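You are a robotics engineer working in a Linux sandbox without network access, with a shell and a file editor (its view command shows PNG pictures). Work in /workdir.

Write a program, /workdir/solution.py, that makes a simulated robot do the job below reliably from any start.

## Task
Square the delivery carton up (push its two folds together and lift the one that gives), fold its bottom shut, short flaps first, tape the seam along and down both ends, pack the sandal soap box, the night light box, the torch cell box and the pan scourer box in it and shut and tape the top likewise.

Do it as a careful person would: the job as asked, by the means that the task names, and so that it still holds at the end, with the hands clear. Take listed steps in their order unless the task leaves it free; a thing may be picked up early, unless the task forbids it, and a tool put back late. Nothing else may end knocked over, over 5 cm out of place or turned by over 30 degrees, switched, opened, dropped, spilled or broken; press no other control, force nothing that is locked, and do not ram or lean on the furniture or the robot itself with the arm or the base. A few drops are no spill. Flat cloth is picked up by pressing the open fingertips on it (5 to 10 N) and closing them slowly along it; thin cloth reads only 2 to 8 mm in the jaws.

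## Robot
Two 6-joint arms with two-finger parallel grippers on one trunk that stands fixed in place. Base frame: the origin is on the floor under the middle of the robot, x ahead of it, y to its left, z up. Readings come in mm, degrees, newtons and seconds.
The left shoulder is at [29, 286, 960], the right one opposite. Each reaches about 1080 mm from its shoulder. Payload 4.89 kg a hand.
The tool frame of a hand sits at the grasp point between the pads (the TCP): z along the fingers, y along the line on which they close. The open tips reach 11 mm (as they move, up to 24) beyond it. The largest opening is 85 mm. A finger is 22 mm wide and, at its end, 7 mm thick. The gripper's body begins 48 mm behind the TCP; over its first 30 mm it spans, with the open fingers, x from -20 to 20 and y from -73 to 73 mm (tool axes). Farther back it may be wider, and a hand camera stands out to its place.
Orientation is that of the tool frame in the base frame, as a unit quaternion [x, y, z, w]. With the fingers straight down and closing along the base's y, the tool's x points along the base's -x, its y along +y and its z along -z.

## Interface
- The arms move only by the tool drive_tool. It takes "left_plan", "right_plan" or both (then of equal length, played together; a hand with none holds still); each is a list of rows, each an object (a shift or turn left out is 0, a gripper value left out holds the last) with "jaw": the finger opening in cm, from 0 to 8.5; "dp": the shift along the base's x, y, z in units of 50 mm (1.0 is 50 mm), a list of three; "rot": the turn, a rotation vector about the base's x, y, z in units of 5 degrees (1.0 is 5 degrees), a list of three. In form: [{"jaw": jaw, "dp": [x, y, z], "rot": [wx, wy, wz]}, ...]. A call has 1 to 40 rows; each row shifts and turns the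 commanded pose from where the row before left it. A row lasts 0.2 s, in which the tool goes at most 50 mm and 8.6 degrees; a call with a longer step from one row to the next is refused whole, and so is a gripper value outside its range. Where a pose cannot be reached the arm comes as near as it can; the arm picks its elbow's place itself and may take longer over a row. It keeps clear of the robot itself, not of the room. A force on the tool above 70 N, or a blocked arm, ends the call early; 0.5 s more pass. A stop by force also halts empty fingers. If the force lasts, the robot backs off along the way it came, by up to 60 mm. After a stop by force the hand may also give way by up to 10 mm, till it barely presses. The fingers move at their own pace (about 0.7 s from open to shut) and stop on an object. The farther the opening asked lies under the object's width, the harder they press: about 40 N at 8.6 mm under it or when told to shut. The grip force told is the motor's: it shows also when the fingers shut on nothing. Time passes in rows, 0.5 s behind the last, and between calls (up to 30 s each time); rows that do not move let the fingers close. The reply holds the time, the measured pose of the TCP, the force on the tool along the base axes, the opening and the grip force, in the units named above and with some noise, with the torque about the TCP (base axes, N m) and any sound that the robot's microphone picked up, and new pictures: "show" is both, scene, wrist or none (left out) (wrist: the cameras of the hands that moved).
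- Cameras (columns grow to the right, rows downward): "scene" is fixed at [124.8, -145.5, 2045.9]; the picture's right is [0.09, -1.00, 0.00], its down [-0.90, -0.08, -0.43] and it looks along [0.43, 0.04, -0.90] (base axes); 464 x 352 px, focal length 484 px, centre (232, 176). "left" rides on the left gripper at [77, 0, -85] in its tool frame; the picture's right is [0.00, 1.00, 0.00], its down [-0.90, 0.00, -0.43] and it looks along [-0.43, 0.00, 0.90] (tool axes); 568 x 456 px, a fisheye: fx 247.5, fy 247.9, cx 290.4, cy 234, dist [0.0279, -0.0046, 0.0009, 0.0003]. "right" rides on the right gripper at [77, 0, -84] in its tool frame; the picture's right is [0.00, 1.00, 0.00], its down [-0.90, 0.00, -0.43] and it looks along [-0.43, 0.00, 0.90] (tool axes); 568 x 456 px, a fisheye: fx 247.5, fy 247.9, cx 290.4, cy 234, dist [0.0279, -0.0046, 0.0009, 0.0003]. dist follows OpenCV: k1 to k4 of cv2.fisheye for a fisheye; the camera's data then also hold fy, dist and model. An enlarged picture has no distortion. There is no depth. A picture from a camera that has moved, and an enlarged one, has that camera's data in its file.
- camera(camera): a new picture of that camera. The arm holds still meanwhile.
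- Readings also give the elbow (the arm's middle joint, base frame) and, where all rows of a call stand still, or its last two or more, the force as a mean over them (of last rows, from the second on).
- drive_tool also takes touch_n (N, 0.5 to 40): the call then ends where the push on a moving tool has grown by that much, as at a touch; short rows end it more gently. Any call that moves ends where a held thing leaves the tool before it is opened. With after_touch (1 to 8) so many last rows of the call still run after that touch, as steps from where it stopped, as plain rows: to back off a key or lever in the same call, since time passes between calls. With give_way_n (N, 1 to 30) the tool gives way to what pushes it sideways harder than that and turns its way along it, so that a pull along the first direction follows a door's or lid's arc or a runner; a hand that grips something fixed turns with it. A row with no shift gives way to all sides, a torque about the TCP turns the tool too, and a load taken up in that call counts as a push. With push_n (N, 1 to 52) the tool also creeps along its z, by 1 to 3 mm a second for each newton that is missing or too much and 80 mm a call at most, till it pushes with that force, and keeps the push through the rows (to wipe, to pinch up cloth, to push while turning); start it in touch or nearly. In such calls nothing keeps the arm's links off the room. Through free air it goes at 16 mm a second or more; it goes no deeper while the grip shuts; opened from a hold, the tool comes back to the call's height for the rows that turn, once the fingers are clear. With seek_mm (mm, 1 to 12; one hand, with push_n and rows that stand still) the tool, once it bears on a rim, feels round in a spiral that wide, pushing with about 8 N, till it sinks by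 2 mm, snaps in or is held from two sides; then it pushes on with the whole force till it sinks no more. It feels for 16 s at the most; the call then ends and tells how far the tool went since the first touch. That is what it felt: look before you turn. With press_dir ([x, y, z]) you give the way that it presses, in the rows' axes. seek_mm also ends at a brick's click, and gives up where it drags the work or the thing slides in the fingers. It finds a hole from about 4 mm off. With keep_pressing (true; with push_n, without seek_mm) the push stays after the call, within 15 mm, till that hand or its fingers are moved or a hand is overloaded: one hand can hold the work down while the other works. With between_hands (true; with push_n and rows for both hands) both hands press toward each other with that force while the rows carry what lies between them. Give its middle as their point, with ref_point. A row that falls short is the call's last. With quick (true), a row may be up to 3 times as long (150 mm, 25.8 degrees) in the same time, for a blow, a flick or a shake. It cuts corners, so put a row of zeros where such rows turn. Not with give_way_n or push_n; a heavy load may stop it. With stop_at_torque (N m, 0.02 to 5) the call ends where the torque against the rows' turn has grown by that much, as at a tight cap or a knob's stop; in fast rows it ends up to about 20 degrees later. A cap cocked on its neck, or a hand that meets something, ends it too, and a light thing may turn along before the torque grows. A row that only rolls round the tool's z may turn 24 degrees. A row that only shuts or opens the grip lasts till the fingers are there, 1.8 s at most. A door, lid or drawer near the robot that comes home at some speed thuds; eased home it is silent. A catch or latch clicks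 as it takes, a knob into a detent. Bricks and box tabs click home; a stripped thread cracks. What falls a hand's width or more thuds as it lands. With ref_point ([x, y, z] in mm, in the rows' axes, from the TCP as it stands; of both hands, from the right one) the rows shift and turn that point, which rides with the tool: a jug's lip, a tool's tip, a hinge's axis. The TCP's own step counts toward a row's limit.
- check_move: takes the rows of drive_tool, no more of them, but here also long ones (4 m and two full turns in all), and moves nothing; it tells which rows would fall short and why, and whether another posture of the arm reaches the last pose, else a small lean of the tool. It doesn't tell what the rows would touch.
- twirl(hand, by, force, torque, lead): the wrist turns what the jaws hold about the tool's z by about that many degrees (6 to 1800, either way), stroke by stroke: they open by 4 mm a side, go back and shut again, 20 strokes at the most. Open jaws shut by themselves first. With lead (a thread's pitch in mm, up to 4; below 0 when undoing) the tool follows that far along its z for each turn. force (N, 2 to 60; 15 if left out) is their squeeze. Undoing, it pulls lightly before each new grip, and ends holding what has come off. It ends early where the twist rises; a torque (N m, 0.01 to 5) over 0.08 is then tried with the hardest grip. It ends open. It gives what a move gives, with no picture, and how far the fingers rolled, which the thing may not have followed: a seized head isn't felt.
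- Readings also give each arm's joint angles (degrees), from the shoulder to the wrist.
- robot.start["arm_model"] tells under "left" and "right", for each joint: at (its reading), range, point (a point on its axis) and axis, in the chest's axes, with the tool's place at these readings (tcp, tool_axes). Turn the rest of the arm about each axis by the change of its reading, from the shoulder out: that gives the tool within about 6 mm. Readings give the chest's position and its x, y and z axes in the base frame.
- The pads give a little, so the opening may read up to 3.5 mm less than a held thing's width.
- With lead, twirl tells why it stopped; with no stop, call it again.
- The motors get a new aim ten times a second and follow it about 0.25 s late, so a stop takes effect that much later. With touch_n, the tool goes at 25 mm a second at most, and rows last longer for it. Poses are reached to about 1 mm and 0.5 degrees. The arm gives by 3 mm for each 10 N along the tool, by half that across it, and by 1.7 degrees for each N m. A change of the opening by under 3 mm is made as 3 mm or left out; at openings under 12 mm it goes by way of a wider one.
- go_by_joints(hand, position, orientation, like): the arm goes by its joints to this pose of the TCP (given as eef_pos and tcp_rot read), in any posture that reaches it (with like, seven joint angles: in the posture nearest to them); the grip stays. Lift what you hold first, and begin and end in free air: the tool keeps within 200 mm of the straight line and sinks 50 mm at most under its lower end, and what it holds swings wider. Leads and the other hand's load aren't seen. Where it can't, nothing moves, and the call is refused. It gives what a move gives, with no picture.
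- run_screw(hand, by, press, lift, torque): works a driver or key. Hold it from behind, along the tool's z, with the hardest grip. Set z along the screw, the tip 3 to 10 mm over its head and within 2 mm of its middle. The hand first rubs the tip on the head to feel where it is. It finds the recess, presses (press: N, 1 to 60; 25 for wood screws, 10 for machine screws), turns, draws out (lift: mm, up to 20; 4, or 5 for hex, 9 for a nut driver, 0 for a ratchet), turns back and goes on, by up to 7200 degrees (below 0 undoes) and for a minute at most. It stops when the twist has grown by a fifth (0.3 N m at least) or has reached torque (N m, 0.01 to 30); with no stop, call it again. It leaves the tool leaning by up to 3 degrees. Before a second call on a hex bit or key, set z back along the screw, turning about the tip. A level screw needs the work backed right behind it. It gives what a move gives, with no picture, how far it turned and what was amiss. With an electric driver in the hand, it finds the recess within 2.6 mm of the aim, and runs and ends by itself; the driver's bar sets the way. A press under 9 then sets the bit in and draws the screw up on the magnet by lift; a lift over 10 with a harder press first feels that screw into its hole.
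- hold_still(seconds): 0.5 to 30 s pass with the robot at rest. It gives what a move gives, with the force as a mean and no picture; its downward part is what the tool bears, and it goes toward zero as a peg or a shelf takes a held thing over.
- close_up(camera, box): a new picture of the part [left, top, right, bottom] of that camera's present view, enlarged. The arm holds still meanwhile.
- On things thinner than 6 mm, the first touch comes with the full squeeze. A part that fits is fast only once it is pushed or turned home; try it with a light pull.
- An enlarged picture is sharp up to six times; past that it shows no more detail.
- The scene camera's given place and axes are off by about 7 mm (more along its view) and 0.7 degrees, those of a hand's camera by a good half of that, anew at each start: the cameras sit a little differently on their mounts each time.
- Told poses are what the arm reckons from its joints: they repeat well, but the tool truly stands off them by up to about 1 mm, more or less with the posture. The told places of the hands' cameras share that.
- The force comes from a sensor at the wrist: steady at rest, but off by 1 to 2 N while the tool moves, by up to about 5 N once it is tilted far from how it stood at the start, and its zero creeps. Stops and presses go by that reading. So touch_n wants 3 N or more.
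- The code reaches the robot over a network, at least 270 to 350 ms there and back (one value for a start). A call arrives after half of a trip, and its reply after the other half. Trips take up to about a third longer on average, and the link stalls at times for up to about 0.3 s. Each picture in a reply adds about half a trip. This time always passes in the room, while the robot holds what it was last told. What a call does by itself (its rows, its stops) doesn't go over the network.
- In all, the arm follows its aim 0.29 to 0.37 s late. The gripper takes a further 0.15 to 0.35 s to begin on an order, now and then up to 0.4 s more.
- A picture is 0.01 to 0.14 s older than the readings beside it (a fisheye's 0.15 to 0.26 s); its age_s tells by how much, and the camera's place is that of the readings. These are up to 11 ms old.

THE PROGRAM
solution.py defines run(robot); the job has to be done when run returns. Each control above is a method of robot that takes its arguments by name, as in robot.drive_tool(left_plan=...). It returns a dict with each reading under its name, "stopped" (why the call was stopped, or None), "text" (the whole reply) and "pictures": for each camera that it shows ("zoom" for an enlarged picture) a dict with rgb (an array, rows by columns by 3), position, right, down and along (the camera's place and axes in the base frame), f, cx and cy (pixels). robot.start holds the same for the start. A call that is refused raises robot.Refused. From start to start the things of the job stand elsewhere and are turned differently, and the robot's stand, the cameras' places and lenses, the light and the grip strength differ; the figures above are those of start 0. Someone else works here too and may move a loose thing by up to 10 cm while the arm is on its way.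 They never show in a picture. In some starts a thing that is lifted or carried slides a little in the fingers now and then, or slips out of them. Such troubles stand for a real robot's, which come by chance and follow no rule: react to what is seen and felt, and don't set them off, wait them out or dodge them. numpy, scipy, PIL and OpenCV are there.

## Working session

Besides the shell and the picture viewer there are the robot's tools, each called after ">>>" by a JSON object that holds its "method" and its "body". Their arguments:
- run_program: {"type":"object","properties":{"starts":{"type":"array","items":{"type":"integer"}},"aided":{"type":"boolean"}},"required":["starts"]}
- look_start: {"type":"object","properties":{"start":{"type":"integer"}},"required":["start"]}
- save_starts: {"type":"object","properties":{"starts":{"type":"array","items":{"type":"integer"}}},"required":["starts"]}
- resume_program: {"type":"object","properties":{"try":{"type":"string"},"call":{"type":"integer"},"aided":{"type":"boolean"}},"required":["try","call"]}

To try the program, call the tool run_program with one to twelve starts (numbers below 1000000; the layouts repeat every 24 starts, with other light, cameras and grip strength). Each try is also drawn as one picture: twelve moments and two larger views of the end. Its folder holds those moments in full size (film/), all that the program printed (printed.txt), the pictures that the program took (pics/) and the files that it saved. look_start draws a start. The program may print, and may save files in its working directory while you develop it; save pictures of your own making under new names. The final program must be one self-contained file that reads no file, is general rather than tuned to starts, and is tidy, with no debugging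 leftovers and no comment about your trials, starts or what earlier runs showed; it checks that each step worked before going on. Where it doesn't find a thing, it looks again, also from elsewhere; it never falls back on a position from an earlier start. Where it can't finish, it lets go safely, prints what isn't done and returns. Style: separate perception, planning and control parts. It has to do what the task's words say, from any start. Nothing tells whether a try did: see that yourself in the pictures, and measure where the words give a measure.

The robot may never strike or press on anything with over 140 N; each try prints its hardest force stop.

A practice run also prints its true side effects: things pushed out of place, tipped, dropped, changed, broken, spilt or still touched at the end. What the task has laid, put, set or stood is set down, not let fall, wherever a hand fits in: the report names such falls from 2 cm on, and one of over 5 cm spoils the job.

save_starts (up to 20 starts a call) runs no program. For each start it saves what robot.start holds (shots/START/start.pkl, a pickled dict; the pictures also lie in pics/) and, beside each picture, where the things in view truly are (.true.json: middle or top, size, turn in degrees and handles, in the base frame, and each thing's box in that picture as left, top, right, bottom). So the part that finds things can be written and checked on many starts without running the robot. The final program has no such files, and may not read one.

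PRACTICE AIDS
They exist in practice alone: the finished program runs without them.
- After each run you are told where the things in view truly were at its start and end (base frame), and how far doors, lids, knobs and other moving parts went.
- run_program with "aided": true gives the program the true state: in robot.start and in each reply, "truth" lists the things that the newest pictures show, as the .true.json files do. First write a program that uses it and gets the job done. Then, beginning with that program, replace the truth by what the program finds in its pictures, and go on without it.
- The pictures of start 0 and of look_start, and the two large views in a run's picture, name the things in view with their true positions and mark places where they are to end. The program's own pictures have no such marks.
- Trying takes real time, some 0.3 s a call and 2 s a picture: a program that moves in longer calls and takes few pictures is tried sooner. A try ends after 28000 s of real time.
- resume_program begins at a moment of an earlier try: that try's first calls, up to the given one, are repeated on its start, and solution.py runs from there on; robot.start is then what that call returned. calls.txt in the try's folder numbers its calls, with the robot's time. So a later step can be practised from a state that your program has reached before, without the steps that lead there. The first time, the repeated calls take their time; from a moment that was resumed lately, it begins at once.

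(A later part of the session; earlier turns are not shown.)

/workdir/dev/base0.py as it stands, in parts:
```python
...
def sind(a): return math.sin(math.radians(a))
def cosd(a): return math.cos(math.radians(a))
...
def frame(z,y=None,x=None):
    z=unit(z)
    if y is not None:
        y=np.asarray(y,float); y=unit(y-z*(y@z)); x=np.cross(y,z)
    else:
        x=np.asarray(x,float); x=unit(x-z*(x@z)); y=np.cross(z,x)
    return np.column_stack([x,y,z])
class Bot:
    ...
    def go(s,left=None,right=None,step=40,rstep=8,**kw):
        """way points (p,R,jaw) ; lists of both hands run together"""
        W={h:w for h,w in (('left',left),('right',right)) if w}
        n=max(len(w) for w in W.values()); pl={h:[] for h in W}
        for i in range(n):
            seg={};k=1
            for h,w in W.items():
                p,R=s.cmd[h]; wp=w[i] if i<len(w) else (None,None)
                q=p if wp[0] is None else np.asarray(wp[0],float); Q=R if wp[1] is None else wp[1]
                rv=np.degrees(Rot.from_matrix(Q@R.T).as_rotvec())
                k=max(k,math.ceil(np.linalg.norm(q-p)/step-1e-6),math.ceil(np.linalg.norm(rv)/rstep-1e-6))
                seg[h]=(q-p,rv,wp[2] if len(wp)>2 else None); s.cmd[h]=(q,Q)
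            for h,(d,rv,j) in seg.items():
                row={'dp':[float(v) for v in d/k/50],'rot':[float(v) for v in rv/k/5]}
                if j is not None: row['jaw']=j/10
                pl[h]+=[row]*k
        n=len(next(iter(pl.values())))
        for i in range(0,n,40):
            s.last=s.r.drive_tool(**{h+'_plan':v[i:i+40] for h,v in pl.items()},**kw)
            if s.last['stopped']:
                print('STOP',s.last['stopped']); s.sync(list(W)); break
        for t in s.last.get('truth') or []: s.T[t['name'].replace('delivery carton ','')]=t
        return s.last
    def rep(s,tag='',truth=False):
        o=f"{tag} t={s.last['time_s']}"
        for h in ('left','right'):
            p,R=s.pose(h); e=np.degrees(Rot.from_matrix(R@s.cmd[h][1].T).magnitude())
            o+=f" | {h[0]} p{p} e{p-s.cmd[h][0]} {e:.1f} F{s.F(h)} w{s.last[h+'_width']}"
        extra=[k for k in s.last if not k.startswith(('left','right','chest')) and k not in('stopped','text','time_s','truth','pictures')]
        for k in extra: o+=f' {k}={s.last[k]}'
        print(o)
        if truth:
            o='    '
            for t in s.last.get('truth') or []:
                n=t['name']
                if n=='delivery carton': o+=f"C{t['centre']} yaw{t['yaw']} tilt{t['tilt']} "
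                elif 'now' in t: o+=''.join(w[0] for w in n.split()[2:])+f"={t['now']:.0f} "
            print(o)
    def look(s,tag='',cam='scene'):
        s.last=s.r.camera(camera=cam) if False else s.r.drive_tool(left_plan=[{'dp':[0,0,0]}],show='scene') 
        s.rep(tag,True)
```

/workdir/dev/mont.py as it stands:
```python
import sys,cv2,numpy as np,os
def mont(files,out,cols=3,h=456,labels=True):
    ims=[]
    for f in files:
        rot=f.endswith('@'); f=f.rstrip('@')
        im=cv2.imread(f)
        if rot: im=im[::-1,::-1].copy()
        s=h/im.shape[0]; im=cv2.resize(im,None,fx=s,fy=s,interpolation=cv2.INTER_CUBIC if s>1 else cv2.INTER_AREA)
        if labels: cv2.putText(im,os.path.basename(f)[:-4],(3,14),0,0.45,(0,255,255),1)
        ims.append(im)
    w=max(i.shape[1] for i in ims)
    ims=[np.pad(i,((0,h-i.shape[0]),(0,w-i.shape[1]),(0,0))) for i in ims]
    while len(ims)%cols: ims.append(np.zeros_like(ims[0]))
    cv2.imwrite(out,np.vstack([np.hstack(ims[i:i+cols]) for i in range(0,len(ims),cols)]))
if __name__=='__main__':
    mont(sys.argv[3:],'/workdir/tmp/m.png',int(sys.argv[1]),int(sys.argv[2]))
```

>>> {"method": "run_program", "body": {"starts": [1], "aided": true}}

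```text
start 1: the program ran to its end; ended at 44 s after 23 calls; force stops 0; side effects: delivery box left is still touched; picture: runs/006_start1/film.png
truly, at the start (base frame, mm): delivery carton middle [514.0, -161.0, 742.0], turned -90.0 degrees; sandal soap box middle [696.0, 161.0, 760.0], turned 111.0 degrees; delivery carton inside top [469.0, -161.0, 818.0], turned -90.0 degrees; night light box middle [624.0, 129.0, 762.0], turned 106.0 degrees; torch cell box middle [547.0, 112.0, 758.0], turned 110.0 degrees; pan scourer box middle [476.0, 80.0, 763.0], turned 105.0 degrees; picking tray middle [586.0, 121.0, 747.0], turned 108.0 degrees; delivery carton back top flap middle [602.0, -311.0, 751.0], turned to 0.0 degrees (shut 90.0, open 0.0); carton leaflet middle [856.0, -277.0, 873.0], turned -94.0 degrees; delivery carton back wall middle [514.0, -311.0, 751.0], turned to 178.0 degrees (shut 90.0, open 0.0); delivery carton front top flap middle [603.0, -161.0, 742.0], turned to 0.0 degrees (shut 90.0, open 0.0); delivery carton left top flap middle [599.0, -126.0, 748.0], turned to 0.0 degrees (shut 90.0, open 0.0); delivery carton back bottom flap middle [425.0, -311.0, 751.0], turned to 0.0 degrees (shut 90.0, open 0.0); delivery carton left wall middle [514.0, -126.0, 748.0], turned to 2.0 degrees (shut 90.0, open 0.0); red tape gun middle [490.0, -603.0, 769.0], turned 25.0 degrees; delivery carton front bottom flap middle [425.0, -161.0, 742.0], turned to 0.0 degrees (shut 90.0, open 0.0)
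truly, at the end (base frame, mm): delivery carton middle [514.0, -144.0, 742.0], turned -90.0 degrees; sandal soap box middle [696.0, 161.0, 760.0], turned 111.0 degrees; delivery carton inside top [470.0, -144.0, 818.0], turned -90.0 degrees; night light box middle [624.0, 129.0, 762.0], turned 106.0 degrees; torch cell box middle [547.0, 112.0, 758.0], turned 110.0 degrees; pan scourer box middle [476.0, 80.0, 763.0], turned 105.0 degrees; delivery carton left wall middle [514.0, -109.0, 748.0], turned to 2.0 degrees (shut 90.0, open 0.0); delivery carton left top flap middle [599.0, -109.0, 748.0], turned to 0.0 degrees (shut 90.0, open 0.0); delivery carton left bottom flap middle [429.0, -109.0, 748.0], turned to 0.0 degrees (shut 90.0, open 0.0); delivery carton front top flap middle [603.0, -144.0, 742.0], turned to 0.0 degrees (shut 90.0, open 0.0); delivery carton front bottom flap middle [425.0, -144.0, 742.0], turned to 0.0 degrees (shut 90.0, open 0.0); delivery carton right wall middle [514.0, -329.0, 744.0], turned to 2.0 degrees (shut 90.0, open 0.0); delivery carton back wall middle [514.0, -294.0, 751.0], turned to 178.0 degrees (shut 90.0, open 0.0); picking tray middle [586.0, 121.0, 747.0], turned 108.0 degrees; delivery carton right bottom flap middle [429.0, -329.0, 744.0], turned to -0.0 degrees (shut 90.0, open 0.0); delivery carton right top flap middle [599.0, -329.0, 744.0], turned to -0.0 degrees (shut 90.0, open 0.0)
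truly, parts that move: delivery carton back top flap turns from 90 (shut) to 0 (open) degrees: 0 at the start, 0 to 0 on the way, 0 at the end; delivery carton back wall turns from 90 (shut) to 0 (open) degrees: 178 at the start, 178 to 178 on the way, 178 at the end; delivery carton front top flap turns from 90 (shut) to 0 (open) degrees: 0 at the start, 0 to 0 on the way, 0 at the end; delivery carton left top flap turns from 90 (shut) to 0 (open) degrees: 0 at the start, 0 to 0 on the way, 0 at the end; delivery carton back bottom flap turns from 90 (shut) to 0 (open) degrees: 0 at the start, 0 to 0 on the way, 0 at the end; delivery carton left wall turns from 90 (shut) to 0 (open) degrees: 2 at the start, 2 to 2 on the way, 2 at the end; delivery carton front bottom flap turns from 90 (shut) to 0 (open) degrees: 0 at the start, 0 to 0 on the way, 0 at the end; delivery carton left bottom flap turns from 90 (shut) to 0 (open) degrees: 0 at the start, 0 to 0 on the way, 0 at the end
 0.4 F[2.3 2.2 2.5] w60.5 | r p[ 513.7 -414.5  771.8] e[-0.2 -0.1 -0.7] 0.2 F[ 0.2  0.4 -0.4] w60.5
    C[514.0, -144.0, 742.0] yaw-90.0 tilt0 lw=2 rw=2 ltf=0 lbf=0 bw=178 rbf=-0 rtf=-0 ftf=0 fbf=0 bbf=0 
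th12 t=26.2 | l p[514.7 -29.2 766. ] e[-0.1  2.2  1.8] 0.4 F[2.5 1.6 2.2] w60.5 | r p[ 513.9 -412.2  787.5] e[ 0.  -0.3 -0.6] 0.2 F[ 0.3 -0.1 -0.1] w60.5
    C[514.0, -144.0, 742.0] yaw-90.0 tilt0 lw=2 rw=2 ltf=0 lbf=0 bw=178 rbf=-0 rtf=-0 ftf=0 fbf=0 bbf=0 
th20 t=28.0 | l p[514.7 -29.3 766. ] e[-0.1  2.1  1.8] 0.4 F[2.5 1.6 2.4] w60.5 | r p[ 514.1 -406.6  808. ] e[ 0.2 -0.4 -0.2] 0.2 F[-0.1 -0.2 -0.4] w60.5
    C[514.0, -144.0, 742.0] yaw-90.0 tilt0 lw=2 rw=2 ltf=0 lbf=0 bw=178 rbf=-0 rtf=-0 ftf=0 fbf=0 bbf=0 
th30 t=29.7 | l p[514.7 -29.3 766. ] e[-0.1  2.1  1.8] 0.3 F[2.5 1.7 2.8] w60.5 | r p[ 513.  -395.   826.6] e[-0.9  0.1 -0.3] 0.2 F[ 0.2  0.1 -0.1] w60.5
    C[514.0, -144.0, 742.0] yaw-90.0 tilt0 lw=2 rw=2 ltf=0 lbf=0 bw=178 rbf=-0 rtf=-0 ftf=0 fbf=0 bbf=0 
th45 t=31.9 | l p[514.7 -29.3 766. ] e[-0.1  2.1  1.8] 0.4 F[2.4 1.4 2.3] w60.5 | r p[ 512.8 -371.4  850. ] e[-1.1 -0.1 -0.4] 0.2 F[ 0.1 -0.2  0.4] w60.5
    C[514.0, -144.0, 742.0] yaw-90.0 tilt0 lw=2 rw=2 ltf=0 lbf=0 bw=178 rbf=-0 rtf=-0 ftf=0 fbf=0 bbf=0 
th60 t=34.1 | l p[514.6 -29.3 766. ] e[-0.2  2.1  1.8] 0.3 F[2.3 1.6 2.8] w60.5 | r p[ 513.2 -340.2  871.1] e[-0.7  0.  -0.7] 0.2 F[ 0.2 -0.8 -0.1] w60.5
    C[514.0, -144.0, 742.0] yaw-90.0 tilt0 lw=2 ltf=0 lbf=0 rw=2 bw=178 ftf=0 fbf=0 rbf=-0 rtf=-0 bbf=0 
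th75 t=36.3 | l p[514.6 -29.3 766. ] e[-0.2  2.1  1.8] 0.2 F[2.9 1.  2.2] w60.5 | r p[ 513.6 -304.9  885.8] e[-0.3 -0.9 -1. ] 0.2 F[0.6 0.1 0.7] w60.5
    C[514.0, -144.0, 742.0] yaw-90.0 tilt0 lw=2 ltf=0 lbf=0 bw=178 rw=2 ftf=0 fbf=0 bbf=0 btf=0 rbf=-0 
th90 t=38.4 | l p[514.6 -29.4 766. ] e[-0.2  2.   1.8] 0.2 F[2.4 1.2 2.9] w60.5 | r p[ 513.7 -265.5  891.7] e[-0.2 -0.3 -0.2] 0.2 F[0.  0.1 0.1] w60.5
    C[514.0, -144.0, 742.0] yaw-90.0 tilt0 lw=2 ltf=0 lbf=0 bw=178 ftf=0 fbf=0 rw=2 bbf=0 btf=0 
back30 t=40.3 | l p[514.6 -29.4 766. ] e[-0.2  2.   1.8] 0.2 F[2.5 1.3 2.6] w60.5 | r p[ 513.3 -295.8  891.2] e[-0.6 -0.6 -0.7] 0.2 F[0.2 0.2 0.1] w60.5
    C[514.0, -144.0, 742.0] yaw-90.0 tilt0 lw=2 ltf=0 lbf=0 bw=178 ftf=0 fbf=0 bbf=0 btf=0 
back80 t=43.1 | l p[514.6 -29.4 765.9] e[-0.2  2.   1.7] 0.2 F[1.8 1.6 3.3] w60.5 | r p[ 513.5 -345.7  891.5] e[-0.4 -0.5 -0.4] 0.2 F[0.3 0.4 0.6] w60.5
    C[514.0, -144.0, 742.0] yaw-90.0 tilt0 lw=2 ltf=0 lbf=0 ftf=0 fbf=0 rw=2 bw=178 rbf=-0 rtf=-0
```

```bash
cd /workdir; grep -v -E "^(left_|right_|chest|time_s)" runs/006_start1/printed.txt | head -24 | cut -c1-250; P=runs/006_start1/pics; ls $P/*left.png; python3 dev/mont.py 2 456 $(ls $P/*left.png | sed -n 2p) $(ls $P/*right.png | sed -n 2p)
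```

```text
above t=3.4 | l p[514.  -10.5 889.8] e[ 0.   0.5 -0.2] 0.3 F[2.2 0.8 0. ] w60.5 | r p[ 513.9 -450.7  889.9] e[-0.1  0.3 -0.1] 0.3 F[0.1 0.1 0.2] w60.5
STOP stopped in row 1 (right hand): the force on the tool changed by as much as was asked; the commanded pose now lies on the row's line, as far along as the tool got
touch table t=7.2 | l p[514.1 -10.3 889.9] e[ 0.1  0.7 -0.1] 0.4 F[2.2 0.8 0. ] w60.5 | r p[ 514.1 -450.8  758.7] e[0. 0. 0.] 0.0 F[-0.2 -0.1  0.3] w60.5 stopped in row 1 (right hand)=the force on the tool changed by as much as was asked; the command
right joints allow a turn about the tool's z of: [280.0, -60.0]
stopped in row 1 (right hand): the force on the tool changed by as much as was asked; the commanded pose now lies on the row's line, as far along as the tool got
press 4 t=8.4 | l p[513.9 -10.1 890. ] e[-0.1  0.9  0. ] 0.4 F[ 2.3  0.8 -0.5] w60.5 | r p[ 514.5 -450.8  758.4] e[0.4 0.  3.7] 0.2 F[-1.   0.8 10.4] w61.1
zero rows t=10.0 | l p[513.9 -10.1 890.1] e[-0.1  0.9  0.1] 0.4 F[ 2.4  0.9 -0.2] w60.5 | r p[ 514.5 -450.8  758.4] e[0.4 0.  3.7] 0.2 F[-1.1  0.6 10.7] w61.1
zero rows t=11.6 | l p[513.9 -10.1 890. ] e[-0.1  0.9  0. ] 0.4 F[ 2.2  0.9 -0.2] w60.5 | r p[ 514.5 -450.8  758.4] e[0.4 0.  3.7] 0.2 F[-1.1  0.4 10.6] w61.1
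up 4 t=12.7 | l p[514.1 -10.2 890. ] e[0.1 0.8 0. ] 0.4 F[ 2.4  1.  -0.1] w60.5 | r p[ 513.6 -450.7  758.6] e[-0.5  0.1 -0.1] 0.2 F[-0.2  0.1  0.8] w60.5
up 3 t=13.9 | l p[514.1 -10.3 889.9] e[ 0.1  0.7 -0.1] 0.4 F[ 2.3  0.6 -0.2] w60.5 | r p[ 513.1 -450.7  762. ] e[-1.   0.1  0.3] 0.2 F[ 0.  -0.1  0.2] w60.5
STOP stopped in row 2 (left hand): the force on the tool changed by as much as was asked; the commanded pose now lies on the row's line, as far along as the tool got
left touch table t=17.9 | l p[514.8 -25.4 761.7] e[0. 0. 0.] 0.0 F[2.3 0.8 0.6] w60.5 | r p[ 513.4 -450.7  762. ] e[-0.7  0.1  0.3] 0.2 F[0.7 0.4 0. ] w60.5 stopped in row 2 (left hand)=the force on the tool changed by as much as was asked; the comma
up t=19.0 | l p[514.4 -25.3 763.8] e[-0.4  0.1 -0.4] 0.4 F[ 2.1  0.6 -0.6] w60.5 | r p[ 513.4 -450.7  762. ] e[-0.7  0.1  0.3] 0.2 F[ 0.4  0.2 -0.1] w60.5
in t=20.2 | l p[514.3 -30.8 763.7] e[-0.5  0.6 -0.5] 0.4 F[ 2.4  1.1 -0.5] w60.5 | r p[ 513.4 -450.6  762. ] e[-0.7  0.2  0.3] 0.2 F[ 0.2  0.5 -0.1] w60.5
STOP stopped in row 2 (right hand): the force on the tool changed by as much as was asked; the commanded pose now lies on the row's line, as far along as the tool got
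squeeze t=23.0 | l p[514.7 -29.1 766. ] e[-0.1  2.3  1.8] 0.4 F[2.4 2.6 3.1] w60.5 | r p[ 513.9 -416.2  762.1] e[0. 0. 0.] 0.0 F[ 0.7 -0.6 -0.3] w60.5 stopped in row 2 (right hand)=the force on the tool changed by as much as was asked; the commanded 
    C[514.0, -144.0, 742.0] yaw-90.0 tilt0 lw=2 rw=2 ltf=0 lbf=0 rbf=-0 bw=178 rtf=-0 ftf=0 fbf=0 bbf=0 
th6 t=24.7 | l p[514.7 -29.2 766. ] e[-0.1  2.2  1.8] 0.4 F[2.3 2.2 2.5] w60.5 | r p[ 513.7 -414.5  771.8] e[-0.2 -0.1 -0.7] 0.2 F[ 0.2  0.4 -0.4] w60.5
    C[514.0, -144.0, 742.0] yaw-90.0 tilt0 lw=2 rw=2 ltf=0 lbf=0 bw=178 rbf=-0 rtf=-0 ftf=0 fbf=0 bbf=0 
th12 t=26.2 | l p[514.7 -29.2 766. ] e[-0.1  2.2  1.8] 0.4 F[2.5 1.6 2.2] w60.5 | r p[ 513.9 -412.2  787.5] e[ 0.  -0.3 -0.6] 0.2 F[ 0.3 -0.1 -0.1] w60.5
    C[514.0, -144.0, 742.0] yaw-90.0 tilt0 lw=2 rw=2 ltf=0 lbf=0 bw=178 rbf=-0 rtf=-0 ftf=0 fbf=0 bbf=0 
th20 t=28.0 | l p[514.7 -29.3 766. ] e[-0.1  2.1  1.8] 0.4 F[2.5 1.6 2.4] w60.5 | r p[ 514.1 -406.6  808. ] e[ 0.2 -0.4 -0.2] 0.2 F[-0.1 -0.2 -0.4] w60.5
    C[514.0, -144.0, 742.0] yaw-90.0 tilt0 lw=2 rw=2 ltf=0 lbf=0 bw=178 rbf=-0 rtf=-0 ftf=0 fbf=0 bbf=0 
th30 t=29.7 | l p[514.7 -29.3 766. ] e[-0.1  2.1  1.8] 0.3 F[2.5 1.7 2.8] w60.5 | r p[ 513.  -395.   826.6] e[-0.9  0.1 -0.3] 0.2 F[ 0.2  0.1 -0.1] w60.5
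runs/006_start1/pics/000_left.png
```

View /workdir/tmp/m.png

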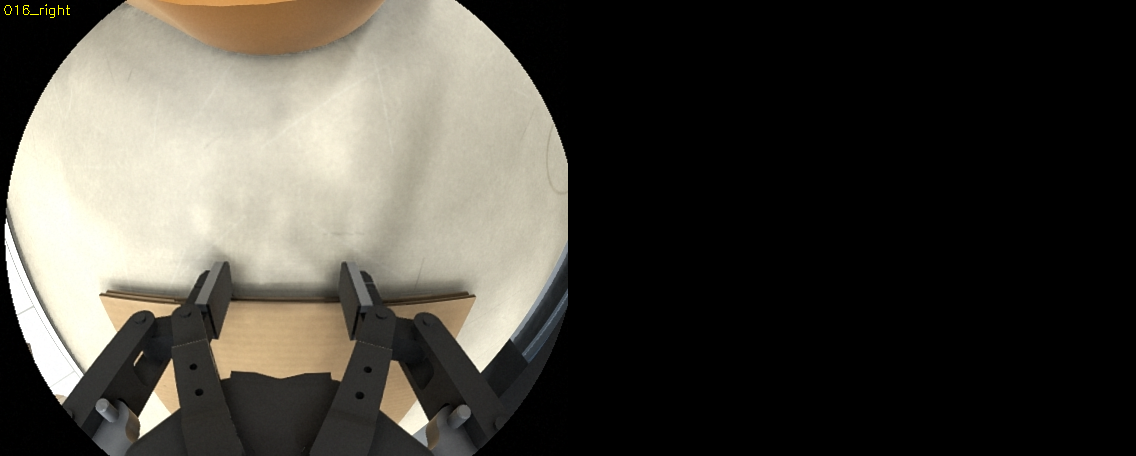

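```bash
cd /workdir
python3 - <<'EOF'
s=open('dev/base0.py').read()
s=s.replace("print('STOP',s.last['stopped']);","print('STOP',s.last['stopped'][:75]);")
s=s.replace("not k.startswith(('left','right','chest'))","not k.startswith(('left','right','chest','stopped'))")
open('dev/base0.py','w').write(s)
EOF
cat > dev/e2.py <<'EOF'
def run(robot):
    b=Bot(robot)
    o=np.array([514,-161,740.]); u=-Y; v=X
    P=lambda a,c,h: o+a*u+c*v+h*Z
    def Lpose(t,a):
        R=frame(u*sind(t)-Z*cosd(t),x=-u)
        c=P(a,0,1.5+22*sind(t))
        return (c-R[:,2]*18.5+R[:,0]*11,R)
    RR=frame(-Z,x=u)
    b.go(left=[(P(-125,0,150),frame(-Z,x=-u),60)],right=[(P(290,0,150),RR,60)])
    b.go(left=[Lpose(0,-114)],right=[(P(290,0,20),RR)])
    b.go(right=[(b.cmd['right'][0]-u*50,RR)],touch_n=6); b.rep('squeeze')
    b.go(right=[(b.cmd['right'][0]-u*3,RR)]); b.rep('pre')
    p0=b.cmd['right'][0].copy()
    for th in [6,12,20,30,45,60,75,90]:
        p=p0+u*(150*(cosd(th)-1))+Z*150*(sind(th)-sind(2))
        if th>20: p-=Z*min(15,(th-20)/2)
        b.go(right=[(p,RR)],left=[Lpose(np.clip(th-25,0,30),-114)],step=8,rstep=2,show='scene'); b.rep(f'th{th}',True)
    b.go(right=[(b.cmd['right'][0]+u*30,RR)],step=8,show='both'); b.rep('back30',True)
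    b.go(right=[(b.cmd['right'][0]+u*50,RR)],step=8,show='both'); b.rep('back80',True)
EOF
cat dev/base0.py dev/e2.py > solution.py
```

```text
(no output)
```

>>> {"method": "run_program", "body": {"starts": [1], "aided": true}}

```text
start 1: the program ran to its end; ended at 30 s after 14 calls; force stops 0; side effects: delivery box right is still touched; delivery box left is still touched; picture: runs/007_start1/film.png
truly, at the start (base frame, mm): delivery carton middle [514.0, -161.0, 742.0], turned -90.0 degrees; sandal soap box middle [696.0, 161.0, 760.0], turned 111.0 degrees; delivery carton inside top [469.0, -161.0, 818.0], turned -90.0 degrees; night light box middle [624.0, 129.0, 762.0], turned 106.0 degrees; torch cell box middle [547.0, 112.0, 758.0], turned 110.0 degrees; pan scourer box middle [476.0, 80.0, 763.0], turned 105.0 degrees; picking tray middle [586.0, 121.0, 747.0], turned 108.0 degrees; delivery carton back top flap middle [602.0, -311.0, 751.0], turned to 0.0 degrees (shut 90.0, open 0.0); carton leaflet middle [856.0, -277.0, 873.0], turned -94.0 degrees; delivery carton back wall middle [514.0, -311.0, 751.0], turned to 178.0 degrees (shut 90.0, open 0.0); delivery carton front top flap middle [603.0, -161.0, 742.0], turned to 0.0 degrees (shut 90.0, open 0.0); delivery carton left top flap middle [599.0, -126.0, 748.0], turned to 0.0 degrees (shut 90.0, open 0.0); delivery carton back bottom flap middle [425.0, -311.0, 751.0], turned to 0.0 degrees (shut 90.0, open 0.0); delivery carton left wall middle [514.0, -126.0, 748.0], turned to 2.0 degrees (shut 90.0, open 0.0); red tape gun middle [490.0, -603.0, 769.0], turned 25.0 degrees; delivery carton front bottom flap middle [425.0, -161.0, 742.0], turned to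 0.0 degrees (shut 90.0, open 0.0)
truly, at the end (base frame, mm): delivery carton middle [514.0, -158.0, 748.0], turned -90.0 degrees; sandal soap box middle [696.0, 161.0, 760.0], turned 111.0 degrees; delivery carton inside top [469.0, -158.0, 825.0], turned -90.0 degrees; night light box middle [624.0, 129.0, 762.0], turned 106.0 degrees; torch cell box middle [547.0, 112.0, 758.0], turned 110.0 degrees; pan scourer box middle [476.0, 80.0, 763.0], turned 105.0 degrees; delivery carton left wall middle [513.0, -82.0, 818.0], turned to 62.0 degrees (shut 90.0, open 0.0); delivery carton right wall middle [514.0, -305.0, 814.0], turned to 62.0 degrees (shut 90.0, open 0.0); delivery carton left top flap middle [598.0, -82.0, 818.0], turned to 0.0 degrees (shut 90.0, open 0.0); delivery carton left bottom flap middle [428.0, -82.0, 817.0], turned to 0.0 degrees (shut 90.0, open 0.0); delivery carton right top flap middle [599.0, -305.0, 815.0], turned to -0.0 degrees (shut 90.0, open 0.0); delivery carton right bottom flap middle [429.0, -305.0, 814.0], turned to -0.0 degrees (shut 90.0, open 0.0); delivery carton back wall middle [513.0, -229.0, 884.0], turned to 118.0 degrees (shut 90.0, open 0.0); delivery carton back top flap middle [602.0, -229.0, 884.0], turned to 0.0 degrees (shut 90.0, open 0.0); delivery carton back bottom flap middle [424.0, -229.0, 883.0], turned to 0.0 degrees (shut 90.0, open 0.0); delivery carton front top flap middle [603.0, -158.0, 749.0], turned to -0.0 degrees (shut 90.0, open 0.0)
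truly, parts that move: delivery carton back top flap turns from 90 (shut) to 0 (open) degrees: 0 at the start, 0 to 0 on the way, 0 at the end; delivery carton back wall turns from 90 (shut) to 0 (open) degrees: 178 at the start, 84.4 to 178 on the way, 118 at the end; delivery carton front top flap turns from 90 (shut) to 0 (open) degrees: 0 at the start, 0 to 0 on the way, -0 at the end; delivery carton left top flap turns from 90 (shut) to 0 (open) degrees: 0 at the start, 0 to 0 on the way, 0 at the end; delivery carton back bottom flap turns from 90 (shut) to 0 (open) degrees: 0 at the start, 0 to 0 on the way, 0 at the end; delivery carton left wall turns from 90 (shut) to 0 (open) degrees: 2 at the start, 2 to 95.6 on the way, 62 at the end; delivery carton front bottom flap turns from 90 (shut) to 0 (open) degrees: 0 at the start, 0 to 0 on the way, 0 at the end; delivery carton left bottom flap turns from 90 (shut) to 0 (open) degrees: 0 at the start, 0 to 0 on the way, 0 at the end
 r p[ 514.2 -423.8  769.9] e[ 0.6 -1.9 -0. ] 0.2 F[ 0.2 -7.  -0.3] w60.5
    C[514.0, -154.0, 745.0] yaw-90.0 tilt2 lw=2 ltf=0 lbf=0 bw=178 ftf=0 bbf=0 btf=0 fbf=0 
th12 t=11.8 | l p[514.7 -32.  759.6] e[ 0.7  4.  -0.4] 0.4 F[-0.2  8.6  1.1] w60.5 | r p[ 513.4 -422.4  785.2] e[-0.2 -3.  -0.3] 0.2 F[ 0.5 -9.4 -0.1] w60.5
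    C[514.0, -153.0, 749.0] yaw-90.0 tilt4 lw=2 ltf=0 lbf=0 bw=178 ftf=0 bbf=0 fbf=0 btf=0 
th20 t=13.6 | l p[514.9 -30.8 759.4] e[ 0.9  5.2 -0.6] 0.6 F[-0.3 12.5  1.4] w60.5 | r p[ 513.2 -418.7  806.3] e[-0.4 -5.   0.7] 0.2 F[  0.3 -14.9   1.1] w60.5
    C[514.0, -151.0, 756.0] yaw-90.0 tilt7 lw=2 ltf=0 lbf=0 bw=178 ftf=0 fbf=0 bbf=0 btf=0 
th30 t=15.3 | l p[514.9 -25.9 759.4] e[ 0.9  8.5 -1.5] 1.2 F[ 0.9 23.8  1.2] w60.5 | r p[ 514.  -411.3  826.3] e[ 0.4 -8.7  2. ] 0.6 F[  0.8 -28.3   4.4] w60.5
    C[514.0, -146.0, 762.0] yaw-90.0 tilt10 lw=2 ltf=0 lbf=0 bw=178 ftf=0 fbf=0 bbf=0 btf=0 
th45 t=18.1 | l p[514.1 -26.5 761.3] e[ 0.1  3.8 -1.3] 0.7 F[ 1.   8.3 -1.2] w60.5 | r p[ 513.9 -381.1  849. ] e[ 0.3 -2.3  1.2] 0.4 F[-0.8 -7.4  4.1] w60.9
    C[514.0, -153.0, 745.0] yaw-90.0 tilt2 lw=47 ltf=-0 lbf=0 rbf=-0 bw=133 bbf=0 btf=0 ftf=-0 fbf=-0 
th60 t=20.3 | l p[514.3 -26.3 762.2] e[ 0.3  1.9 -0.8] 0.3 F[ 2.1  3.1 -1.7] w60.5 | r p[ 513.5 -348.3  869.2] e[-0.1 -0.6  0. ] 0.5 F[-0.2 -2.3  0.7] w60.5
    C[514.0, -155.0, 747.0] yaw-90.0 tilt3 lw=65 rbf=-0 ltf=0 lbf=0 bw=115 bbf=0 btf=0 ftf=-0 fbf=-0 
th75 t=22.5 | l p[514.5 -26.7 762.6] e[ 0.5  1.5 -0.4] 0.3 F[ 2.3  2.5 -1.8] w60.5 | r p[ 513.9 -312.   884.7] e[ 0.3 -0.5  0.5] 0.4 F[-0.5 -1.7  0.7] w60.5
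    C[514.0, -156.0, 749.0] yaw-90.0 tilt3 lw=80 rbf=-0 rtf=-0 ltf=0 lbf=0 bw=100 bbf=0 btf=0 ftf=-0 fbf=0 
th90 t=24.7 | l p[514.5 -26.6 762.6] e[ 0.5  1.6 -0.4] 0.3 F[ 2.3  2.4 -2. ] w60.5 | r p[ 513.5 -273.6  889.2] e[-0.1 -0.9 -0.1] 0.4 F[ 0.  -1.6  0.5] w60.5
    C[514.0, -156.0, 749.0] yaw-90.0 tilt3 lw=96 ltf=0 rbf=-0 rtf=-0 lbf=0 bw=84 bbf=0 btf=0 ftf=-0 fbf=0 
back30 t=26.6 | l p[514.5 -26.7 762.6] e[ 0.5  1.5 -0.4] 0.3 F[ 2.4  1.7 -1.5] w60.5 | r p[ 513.  -303.3  889.2] e[-0.6 -0.6 -0.1] 0.5 F[ 0.6 -1.1  0.4] w60.5
    C[514.0, -156.0, 750.0] yaw-90.0 tilt2 rw=83 lw=83 rbf=-0 rtf=-0 ltf=0 lbf=0 bw=97 bbf=0 btf=0 ftf=-0 
back80 t=29.4 | l p[514.4 -26.8 762.7] e[ 0.4  1.4 -0.3] 0.3 F[ 2.   1.3 -1.3] w60.5 | r p[ 514.1 -353.2  888.7] e[ 0.5 -0.5 -0.6] 0.5 F[-0.2 -0.2 -0.1] w60.5
    C[514.0, -158.0, 748.0] yaw-90.0 tilt1 lw=62 rw=62 ltf=0 lbf=0 rtf=-0 rbf=-0 bw=118 btf=0 bbf=0 ftf=-0
```

```bash
cd /workdir; head -14 $(ls -d runs/* | tail -1)/printed.txt | cut -c1-220
```

```text
STOP stopped in row 2 (right hand): the force on the tool changed by as much as 
squeeze t=7.6 | l p[514.6 -33.9 759.6] e[ 0.6  2.1 -0.4] 0.1 F[0.4 1.9 0.1] w60.5 | r p[ 513.6 -425.7  759.5] e[0. 0. 0.] 0.0 F[ 0.  -1.3 -0.1] w60.5
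pre t=8.8 | l p[514.7 -32.9 759.5] e[ 0.7  3.1 -0.5] 0.3 F[0.5 5.7 0.6] w60.5 | r p[ 514.  -424.4  759.3] e[ 0.4 -1.7 -0.2] 0.0 F[-0.1 -6.2  0.2] w60.5
th6 t=10.2 | l p[514.7 -32.6 759.5] e[ 0.7  3.4 -0.5] 0.3 F[0.1 6.7 0.7] w60.5 | r p[ 514.2 -423.8  769.9] e[ 0.6 -1.9 -0. ] 0.2 F[ 0.2 -7.  -0.3] w60.5
    C[514.0, -154.0, 745.0] yaw-90.0 tilt2 lw=2 ltf=0 lbf=0 bw=178 ftf=0 bbf=0 btf=0 fbf=0 
th12 t=11.8 | l p[514.7 -32.  759.6] e[ 0.7  4.  -0.4] 0.4 F[-0.2  8.6  1.1] w60.5 | r p[ 513.4 -422.4  785.2] e[-0.2 -3.  -0.3] 0.2 F[ 0.5 -9.4 -0.1] w60.5
    C[514.0, -153.0, 749.0] yaw-90.0 tilt4 lw=2 ltf=0 lbf=0 bw=178 ftf=0 bbf=0 fbf=0 btf=0 
th20 t=13.6 | l p[514.9 -30.8 759.4] e[ 0.9  5.2 -0.6] 0.6 F[-0.3 12.5  1.4] w60.5 | r p[ 513.2 -418.7  806.3] e[-0.4 -5.   0.7] 0.2 F[  0.3 -14.9   1.1] w60.5
    C[514.0, -151.0, 756.0] yaw-90.0 tilt7 lw=2 ltf=0 lbf=0 bw=178 ftf=0 fbf=0 bbf=0 btf=0 
th30 t=15.3 | l p[514.9 -25.9 759.4] e[ 0.9  8.5 -1.5] 1.2 F[ 0.9 23.8  1.2] w60.5 | r p[ 514.  -411.3  826.3] e[ 0.4 -8.7  2. ] 0.6 F[  0.8 -28.3   4.4] w60.5
    C[514.0, -146.0, 762.0] yaw-90.0 tilt10 lw=2 ltf=0 lbf=0 bw=178 ftf=0 fbf=0 bbf=0 btf=0 
th45 t=18.1 | l p[514.1 -26.5 761.3] e[ 0.1  3.8 -1.3] 0.7 F[ 1.   8.3 -1.2] w60.5 | r p[ 513.9 -381.1  849. ] e[ 0.3 -2.3  1.2] 0.4 F[-0.8 -7.4  4.1] w60.9
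    C[514.0, -153.0, 745.0] yaw-90.0 tilt2 lw=47 ltf=-0 lbf=0 rbf=-0 bw=133 bbf=0 btf=0 ftf=-0 fbf=-0 
th60 t=20.3 | l p[514.3 -26.3 762.2] e[ 0.3  1.9 -0.8] 0.3 F[ 2.1  3.1 -1.7] w60.5 | r p[ 513.5 -348.3  869.2] e[-0.1 -0.6  0. ] 0.5 F[-0.2 -2.3  0.7] w60.5
```

```bash
cd /workdir
cat > dev/e2.py <<'EOF'
def run(robot):
    b=Bot(robot)
    o=np.array([514,-161,740.]); u=-Y; v=X
    P=lambda a,c,h: o+a*u+c*v+h*Z
    # gripper portrait
    b.go(left=[([560,0,1000],frame(-Z,x=-X),0)],right=[([560,-300,1060],frame(Y,x=Z),85)])
    robot.close_up(camera='right',box=[140,20,440,320])
    b.go(left=[([560,0,1000],frame(-Z,x=Y),0)])
    robot.close_up(camera='right',box=[140,20,440,320])
    b.go(left=[([560,0,1000],frame(-Z,x=Y),52)]*4)
    robot.close_up(camera='right',box=[140,20,440,320])
    def Lpose(t,a):
        R=frame(u*sind(t)-Z*cosd(t),x=-u)
        c=P(a,0,1.5+22*sind(t))
        return (c-R[:,2]*18.5+R[:,0]*11,R)
    def Rpose(t,a,h,d):
        R=frame(u*sind(t)-Z*cosd(t),x=u)
        return (P(a,0,h)-R[:,2]*(18.5-d)+R[:,0]*11,R)
    RR=frame(-Z,x=u)
    b.go(left=[(P(-125,0,150),frame(-Z,x=-u),60)],right=[(P(290,0,150),RR,60)])
    b.go(left=[Lpose(0,-114)],right=[(P(290,0,20),RR)])
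    b.go(right=[(b.cmd['right'][0]-u*50,RR)],touch_n=6); b.rep('squeeze')
    a0=(b.cmd['right'][0]-o)@u-11
    print('a0',a0)
    b.go(right=[Rpose(0,a0-2,16,8)],step=3);b.rep('lift')
    for k in range(2,22,2):
        b.go(right=[Rpose(0,a0-2-k,16+k,8)],step=3,show='scene' if k in(8,12,16,20) else 'none');b.rep(f'k{k}',True)
    def pose(th,gap=0):
        sh=min(130,150*(1-cosd(th))); al=-114+sh
        return Lpose(np.clip((th-40)*0.7,0,48),al),Rpose(np.clip((th-50)*0.5,0,30),al+220+150*cosd(th)+5*sind(th)+gap,150*sind(th)+6,12)
    def sweep(a,c):
        w=[pose(t) for t in np.linspace(a,c,max(2,int(abs(c-a)/4)))]
        b.go(left=[x[0] for x in w],right=[x[1] for x in w],step=15,rstep=4,show='scene'); b.rep(f'th{c}',True)
    sweep(25,60); sweep(60,90)
    for th in (100,110,120,128):
        sweep(90,th); 
        w=[pose(t)[1] for t in np.linspace(th,70,8)]
        sweep(th,90)
        l,r=pose(90); p=b.cmd['right'][0].copy()
        b.go(right=[(p+u*70,None)],step=15,show='scene'); b.rep('free',True)
        b.go(right=[(p,None)],step=15)
    b.go(right=[(p+u*70,None)],step=15)
    for i in range(2):
        robot.hold_still(seconds=15); b.look('wait')
EOF
cat dev/base0.py dev/e2.py > solution.py; cat > dev/last.sh <<'EOF'
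#!/bin/bash
d=$(ls -d /workdir/runs/* | tail -1); echo $d; head -${1:-100} $d/printed.txt | cut -c1-${2:-200}
EOF
chmod +x dev/last.sh
```

```text
(no output)
```

>>> {"method": "run_program", "body": {"starts": [1], "aided": true}}

```text
start 1: the program ran to its end; ended at 111 s after 43 calls; force stops 0; side effects: none; picture: runs/008_start1/film.png
truly, at the start (base frame, mm): delivery carton middle [514.0, -161.0, 742.0], turned -90.0 degrees; sandal soap box middle [696.0, 161.0, 760.0], turned 111.0 degrees; delivery carton inside top [469.0, -161.0, 818.0], turned -90.0 degrees; night light box middle [624.0, 129.0, 762.0], turned 106.0 degrees; torch cell box middle [547.0, 112.0, 758.0], turned 110.0 degrees; pan scourer box middle [476.0, 80.0, 763.0], turned 105.0 degrees; picking tray middle [586.0, 121.0, 747.0], turned 108.0 degrees; delivery carton back top flap middle [602.0, -311.0, 751.0], turned to 0.0 degrees (shut 90.0, open 0.0); carton leaflet middle [856.0, -277.0, 873.0], turned -94.0 degrees; delivery carton back wall middle [514.0, -311.0, 751.0], turned to 178.0 degrees (shut 90.0, open 0.0); delivery carton front top flap middle [603.0, -161.0, 742.0], turned to 0.0 degrees (shut 90.0, open 0.0); delivery carton left top flap middle [599.0, -126.0, 748.0], turned to 0.0 degrees (shut 90.0, open 0.0); delivery carton back bottom flap middle [425.0, -311.0, 751.0], turned to 0.0 degrees (shut 90.0, open 0.0); delivery carton left wall middle [514.0, -126.0, 748.0], turned to 2.0 degrees (shut 90.0, open 0.0); red tape gun middle [490.0, -603.0, 769.0], turned 25.0 degrees; delivery carton front bottom flap middle [425.0, -161.0, 742.0], turned to 0.0 degrees (shut 90.0, open 0.0)
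truly, at the end (base frame, mm): delivery carton middle [514.0, -161.0, 742.0], turned -90.0 degrees; sandal soap box middle [696.0, 161.0, 760.0], turned 111.0 degrees; delivery carton inside top [469.0, -161.0, 818.0], turned -90.0 degrees; night light box middle [624.0, 129.0, 762.0], turned 106.0 degrees; torch cell box middle [547.0, 112.0, 758.0], turned 110.0 degrees; pan scourer box middle [476.0, 80.0, 763.0], turned 105.0 degrees; delivery carton left wall middle [514.0, -126.0, 748.0], turned to 2.0 degrees (shut 90.0, open 0.0); delivery carton left top flap middle [599.0, -126.0, 748.0], turned to 0.0 degrees (shut 90.0, open 0.0); delivery carton front top flap middle [603.0, -161.0, 742.0], turned to 0.0 degrees (shut 90.0, open 0.0); delivery carton left bottom flap middle [429.0, -126.0, 748.0], turned to 0.0 degrees (shut 90.0, open 0.0); delivery carton front bottom flap middle [425.0, -161.0, 742.0], turned to 0.0 degrees (shut 90.0, open 0.0); delivery carton back wall middle [514.0, -311.0, 751.0], turned to 178.0 degrees (shut 90.0, open 0.0); delivery carton back top flap middle [602.0, -311.0, 751.0], turned to 0.0 degrees (shut 90.0, open 0.0); delivery carton back bottom flap middle [425.0, -311.0, 751.0], turned to 0.0 degrees (shut 90.0, open 0.0); delivery carton right wall middle [514.0, -346.0, 744.0], turned to 2.0 degrees (shut 90.0, open 0.0); red tape gun middle [490.0, -603.0, 769.0], turned 25.0 degrees
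truly, parts that move: delivery carton back top flap turns from 90 (shut) to 0 (open) degrees: 0 at the start, 0 to 0 on the way, 0 at the end; delivery carton back wall turns from 90 (shut) to 0 (open) degrees: 178 at the start, 178 to 178 on the way, 178 at the end; delivery carton front top flap turns from 90 (shut) to 0 (open) degrees: 0 at the start, 0 to 0 on the way, 0 at the end; delivery carton left top flap turns from 90 (shut) to 0 (open) degrees: 0 at the start, 0 to 0 on the way, 0 at the end; delivery carton back bottom flap turns from 90 (shut) to 0 (open) degrees: 0 at the start, 0 to 0 on the way, 0 at the end; delivery carton left wall turns from 90 (shut) to 0 (open) degrees: 2 at the start, 2 to 2 on the way, 2 at the end; delivery carton front bottom flap turns from 90 (shut) to 0 (open) degrees: 0 at the start, 0 to 0 on the way, 0 at the end; delivery carton left bottom flap turns from 90 (shut) to 0 (open) degrees: 0 at the start, 0 to 0 on the way, 0 at the end
20.3 15.8 47.3] 0.3 F[ 2.2  1.  -0.3] w60.9 | r p[ 530.2 -408.9  986.7] e[16.2  1.2 80.8] 88.7 F[-0.5  0.2  0.5] w60.5
    C[514.0, -161.0, 742.0] yaw-90.0 tilt0 lw=2 ltf=0 ftf=0 lbf=0 fbf=0 bw=178 btf=0 bbf=0 
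free t=53.3 | l p[ 534.3 -141.3  810.2] e[20.3 16.1 47.2] 0.2 F[ 2.   1.1 -0.4] w60.9 | r p[ 529.9 -478.5  987.1] e[15.9  1.6 81.2] 88.7 F[-0.6  0.5  0.8] w60.5
    C[514.0, -161.0, 742.0] yaw-90.0 tilt0 lw=2 ltf=0 ftf=0 lbf=0 fbf=0 bw=178 btf=0 bbf=0 
th120 t=57.7 | l p[ 534.3 -139.4  809. ] e[20.3 16.5 46.9] 0.1 F[3.3 1.2 0.5] w60.9 | r p[ 529.4 -350.8  976.3] e[ 15.4 -18.2  89.3] 88.7 F[ 0.2 -0.4 -0.4] w60.5
    C[514.0, -161.0, 742.0] yaw-90.0 tilt0 lw=2 ltf=0 ftf=0 lbf=0 fbf=0 bw=178 btf=0 bbf=0 
th90 t=60.3 | l p[ 534.4 -141.9  810.5] e[20.4 15.5 47.5] 0.1 F[ 2.2  0.8 -0.1] w60.9 | r p[ 529.3 -428.5  995.2] e[ 15.3 -18.4  89.3] 89.1 F[-0.2  0.5  0.5] w60.5
    C[514.0, -161.0, 742.0] yaw-90.0 tilt0 lw=2 ltf=0 ftf=0 lbf=0 fbf=0 bw=178 btf=0 bbf=0 
free t=62.5 | l p[ 534.3 -141.9  810.5] e[20.3 15.5 47.5] 0.1 F[2.4 0.7 0. ] w60.9 | r p[ 529.4 -498.5  994.8] e[ 15.4 -18.4  88.9] 89.1 F[0.1 0.4 0.3] w60.5
    C[514.0, -161.0, 742.0] yaw-90.0 tilt0 lw=2 ltf=0 ftf=0 lbf=0 fbf=0 bw=178 btf=0 bbf=0 
th128 t=67.6 | l p[ 534.3 -139.7  809.3] e[20.3 16.2 47.2] 0.2 F[3.2 1.  0.2] w60.9 | r p[ 528.5 -345.6  971.7] e[ 14.5 -30.7  96.4] 89.2 F[-0.2  0.2  0.4] w60.5
    C[514.0, -161.0, 742.0] yaw-90.0 tilt0 lw=2 ltf=0 ftf=0 lbf=0 fbf=0 bw=178 btf=0 bbf=0 
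th90 t=70.6 | l p[ 534.2 -141.5  810.2] e[20.2 15.9 47.2] 0.2 F[ 2.1  0.7 -0.5] w60.9 | r p[ 528.3 -440.8 1002.3] e[ 14.3 -30.7  96.4] 89.4 F[-0.3  0.8  0.2] w60.5
    C[514.0, -161.0, 742.0] yaw-90.0 tilt0 lw=2 ltf=0 ftf=0 lbf=0 fbf=0 bw=178 btf=0 bbf=0 
free t=72.7 | l p[ 534.1 -141.7  810.1] e[20.1 15.7 47.1] 0.2 F[ 2.3  0.7 -0.4] w60.9 | r p[ 527.9 -511.3 1002.3] e[ 13.9 -31.2  96.4] 89.4 F[0.  0.5 0.1] w60.5
    C[514.0, -161.0, 742.0] yaw-90.0 tilt0 lw=2 ltf=0 ftf=0 lbf=0 fbf=0 bw=178 btf=0 bbf=0 
wait t=93.9 | l p[ 534.1 -141.7  810.1] e[20.1 15.7 47.1] 0.2 F[ 2.2  0.7 -0.3] w60.9 | r p[ 528.3 -511.  1002.3] e[ 14.3 -30.9  96.4] 89.3 F[-0.4  0.4  0.8] w60.5
    C[514.0, -161.0, 742.0] yaw-90.0 tilt0 lw=2 ltf=0 ftf=0 lbf=0 fbf=0 bw=178 btf=0 bbf=0 
wait t=111.1 | l p[ 534.1 -141.7  810.1] e[20.1 15.7 47.1] 0.2 F[ 2.1  1.  -0.5] w60.9 | r p[ 528.3 -511.  1002.3] e[ 14.3 -30.9  96.4] 89.3 F[-0.4  0.3  0.7] w60.5
    C[514.0, -161.0, 742.0] yaw-90.0 tilt0 lw=2 ltf=0 ftf=0 lbf=0 fbf=0 bw=178 btf=0 bbf=0
```

```bash
cd /workdir; d=$(ls -d runs/* | tail -1); grep -v '^ *$' $d/printed.txt | head -42 | sed -E 's/p\[[^]]*\] e\[[^]]*\] [0-9.]+ //g; s/[a-z]+f=-?0 //g'; python3 dev/mont.py 3 568 $d/pics/*zoom.png
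```

```text
squeeze t=17.8 | l F[ 0.  -0.1  0. ] w60.9 | r F[-0.6 -0.1  0.8] w60.5
a0 229.0
lift t=19.4 | l F[-0.1 -0.1 -0.2] w60.9 | r F[-0.6  0.3 -0.2] w60.5
k2 t=20.7 | l F[ 0.   0.  -0.2] w60.9 | r F[-0.1  0.2  0.2] w60.5
    C[514.0, -161.0, 742.0] yaw-90.0 tilt0 bw=178 lw=2 
k4 t=22.1 | l F[-0.2 -0.1  0. ] w60.9 | r F[-1.1  0.   0.1] w60.5
    C[514.0, -161.0, 742.0] yaw-90.0 tilt0 bw=178 lw=2 
k6 t=23.2 | l F[-0.1  0.   0.1] w60.9 | r F[-1.   0.4 -0.2] w60.5
    C[514.0, -161.0, 742.0] yaw-90.0 tilt0 bw=178 lw=2 
k8 t=24.5 | l F[0.4 0.  0. ] w60.9 | r F[-1.1  0.8  0. ] w60.5
    C[514.0, -161.0, 742.0] yaw-90.0 tilt0 bw=178 lw=2 
k10 t=26.0 | l F[ 0.2  0.  -0.2] w60.9 | r F[-1.3 -0.1  0.1] w60.5
    C[514.0, -161.0, 742.0] yaw-90.0 tilt0 bw=178 lw=2 
k12 t=27.4 | l F[ 0.1  0.  -0.1] w60.9 | r F[-1.2 -0.2 -0.4] w60.5
    C[514.0, -161.0, 742.0] yaw-90.0 tilt0 lw=2 bw=178 
k14 t=28.8 | l F[ 0.2 -0.1 -0.1] w60.9 | r F[-1.2 -0.1 -0.2] w60.5
    C[514.0, -161.0, 742.0] yaw-90.0 tilt0 lw=2 bw=178 
k16 t=29.9 | l F[ 0.  -0.3 -0.1] w60.9 | r F[-0.6 -0.5  0.6] w60.5
    C[514.0, -161.0, 742.0] yaw-90.0 tilt0 lw=2 bw=178 
k18 t=31.5 | l F[ 0.1 -0.2 -0.3] w60.9 | r F[-1.1  0.6  0.5] w60.5
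    C[514.0, -161.0, 742.0] yaw-90.0 tilt0 lw=2 bw=178 
k20 t=32.8 | l F[0. 0. 0.] w60.9 | r F[-0.9  0.1  0.1] w60.5
    C[514.0, -161.0, 742.0] yaw-90.0 tilt0 lw=2 bw=178 
th60 t=36.1 | l F[ 1.   0.9 -0.1] w60.9 | r F[-0.1 -0.1  0.4] w60.5
    C[514.0, -161.0, 742.0] yaw-90.0 tilt0 lw=2 bw=178 
th90 t=38.7 | l F[ 2.   0.6 -0.2] w60.9 | r F[-0.3  0.1  0. ] w60.5
    C[514.0, -161.0, 742.0] yaw-90.0 tilt0 lw=2 bw=178 
th100 t=40.5 | l F[ 3.   1.  -0.2] w60.9 | r F[0.4 0.2 0.2] w60.5
    C[514.0, -161.0, 742.0] yaw-90.0 tilt0 lw=2 bw=178 
th90 t=42.2 | l F[ 2.1  0.7 -0.2] w60.9 | r F[-0.5  0.3  0.5] w60.5
    C[514.0, -161.0, 742.0] yaw-90.0 tilt0 lw=2 bw=178 
free t=44.5 | l F[ 2.1  1.  -0.1] w60.9 | r F[-0.7  0.4 -0.2] w60.5
    C[514.0, -161.0, 742.0] yaw-90.0 tilt0 lw=2 bw=178 
th110 t=48.6 | l F[ 3.2  0.8 -0.1] w60.9 | r F[-0.4  0.3 -0.1] w60.5
    C[514.0, -161.0, 742.0] yaw-90.0 tilt0 lw=2 bw=178 
th90 t=51.1 | l F[ 2.2  1.  -0.3] w60.9 | r F[-0.5  0.2  0.5] w60.5
    C[514.0, -161.0, 742.0] yaw-90.0 tilt0 lw=2 bw=178 
free t=53.3 | l F[ 2.   1.1 -0.4] w60.9 | r F[-0.6  0.5  0.8] w60.5
    C[514.0, -161.0, 742.0] yaw-90.0 tilt0 lw=2 bw=178 
th120 t=57.7 | l F[3.3 1.2 0.5] w60.9 | r F[ 0.2 -0.4 -0.4] w60.5
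    C[514.0, -161.0, 742.0] yaw-90.0 tilt0 lw=2 bw=178 
th90 t=60.3 | l F[ 2.2  0.8 -0.1] w60.9 | r F[-0.2  0.5  0.5] w60.5
```

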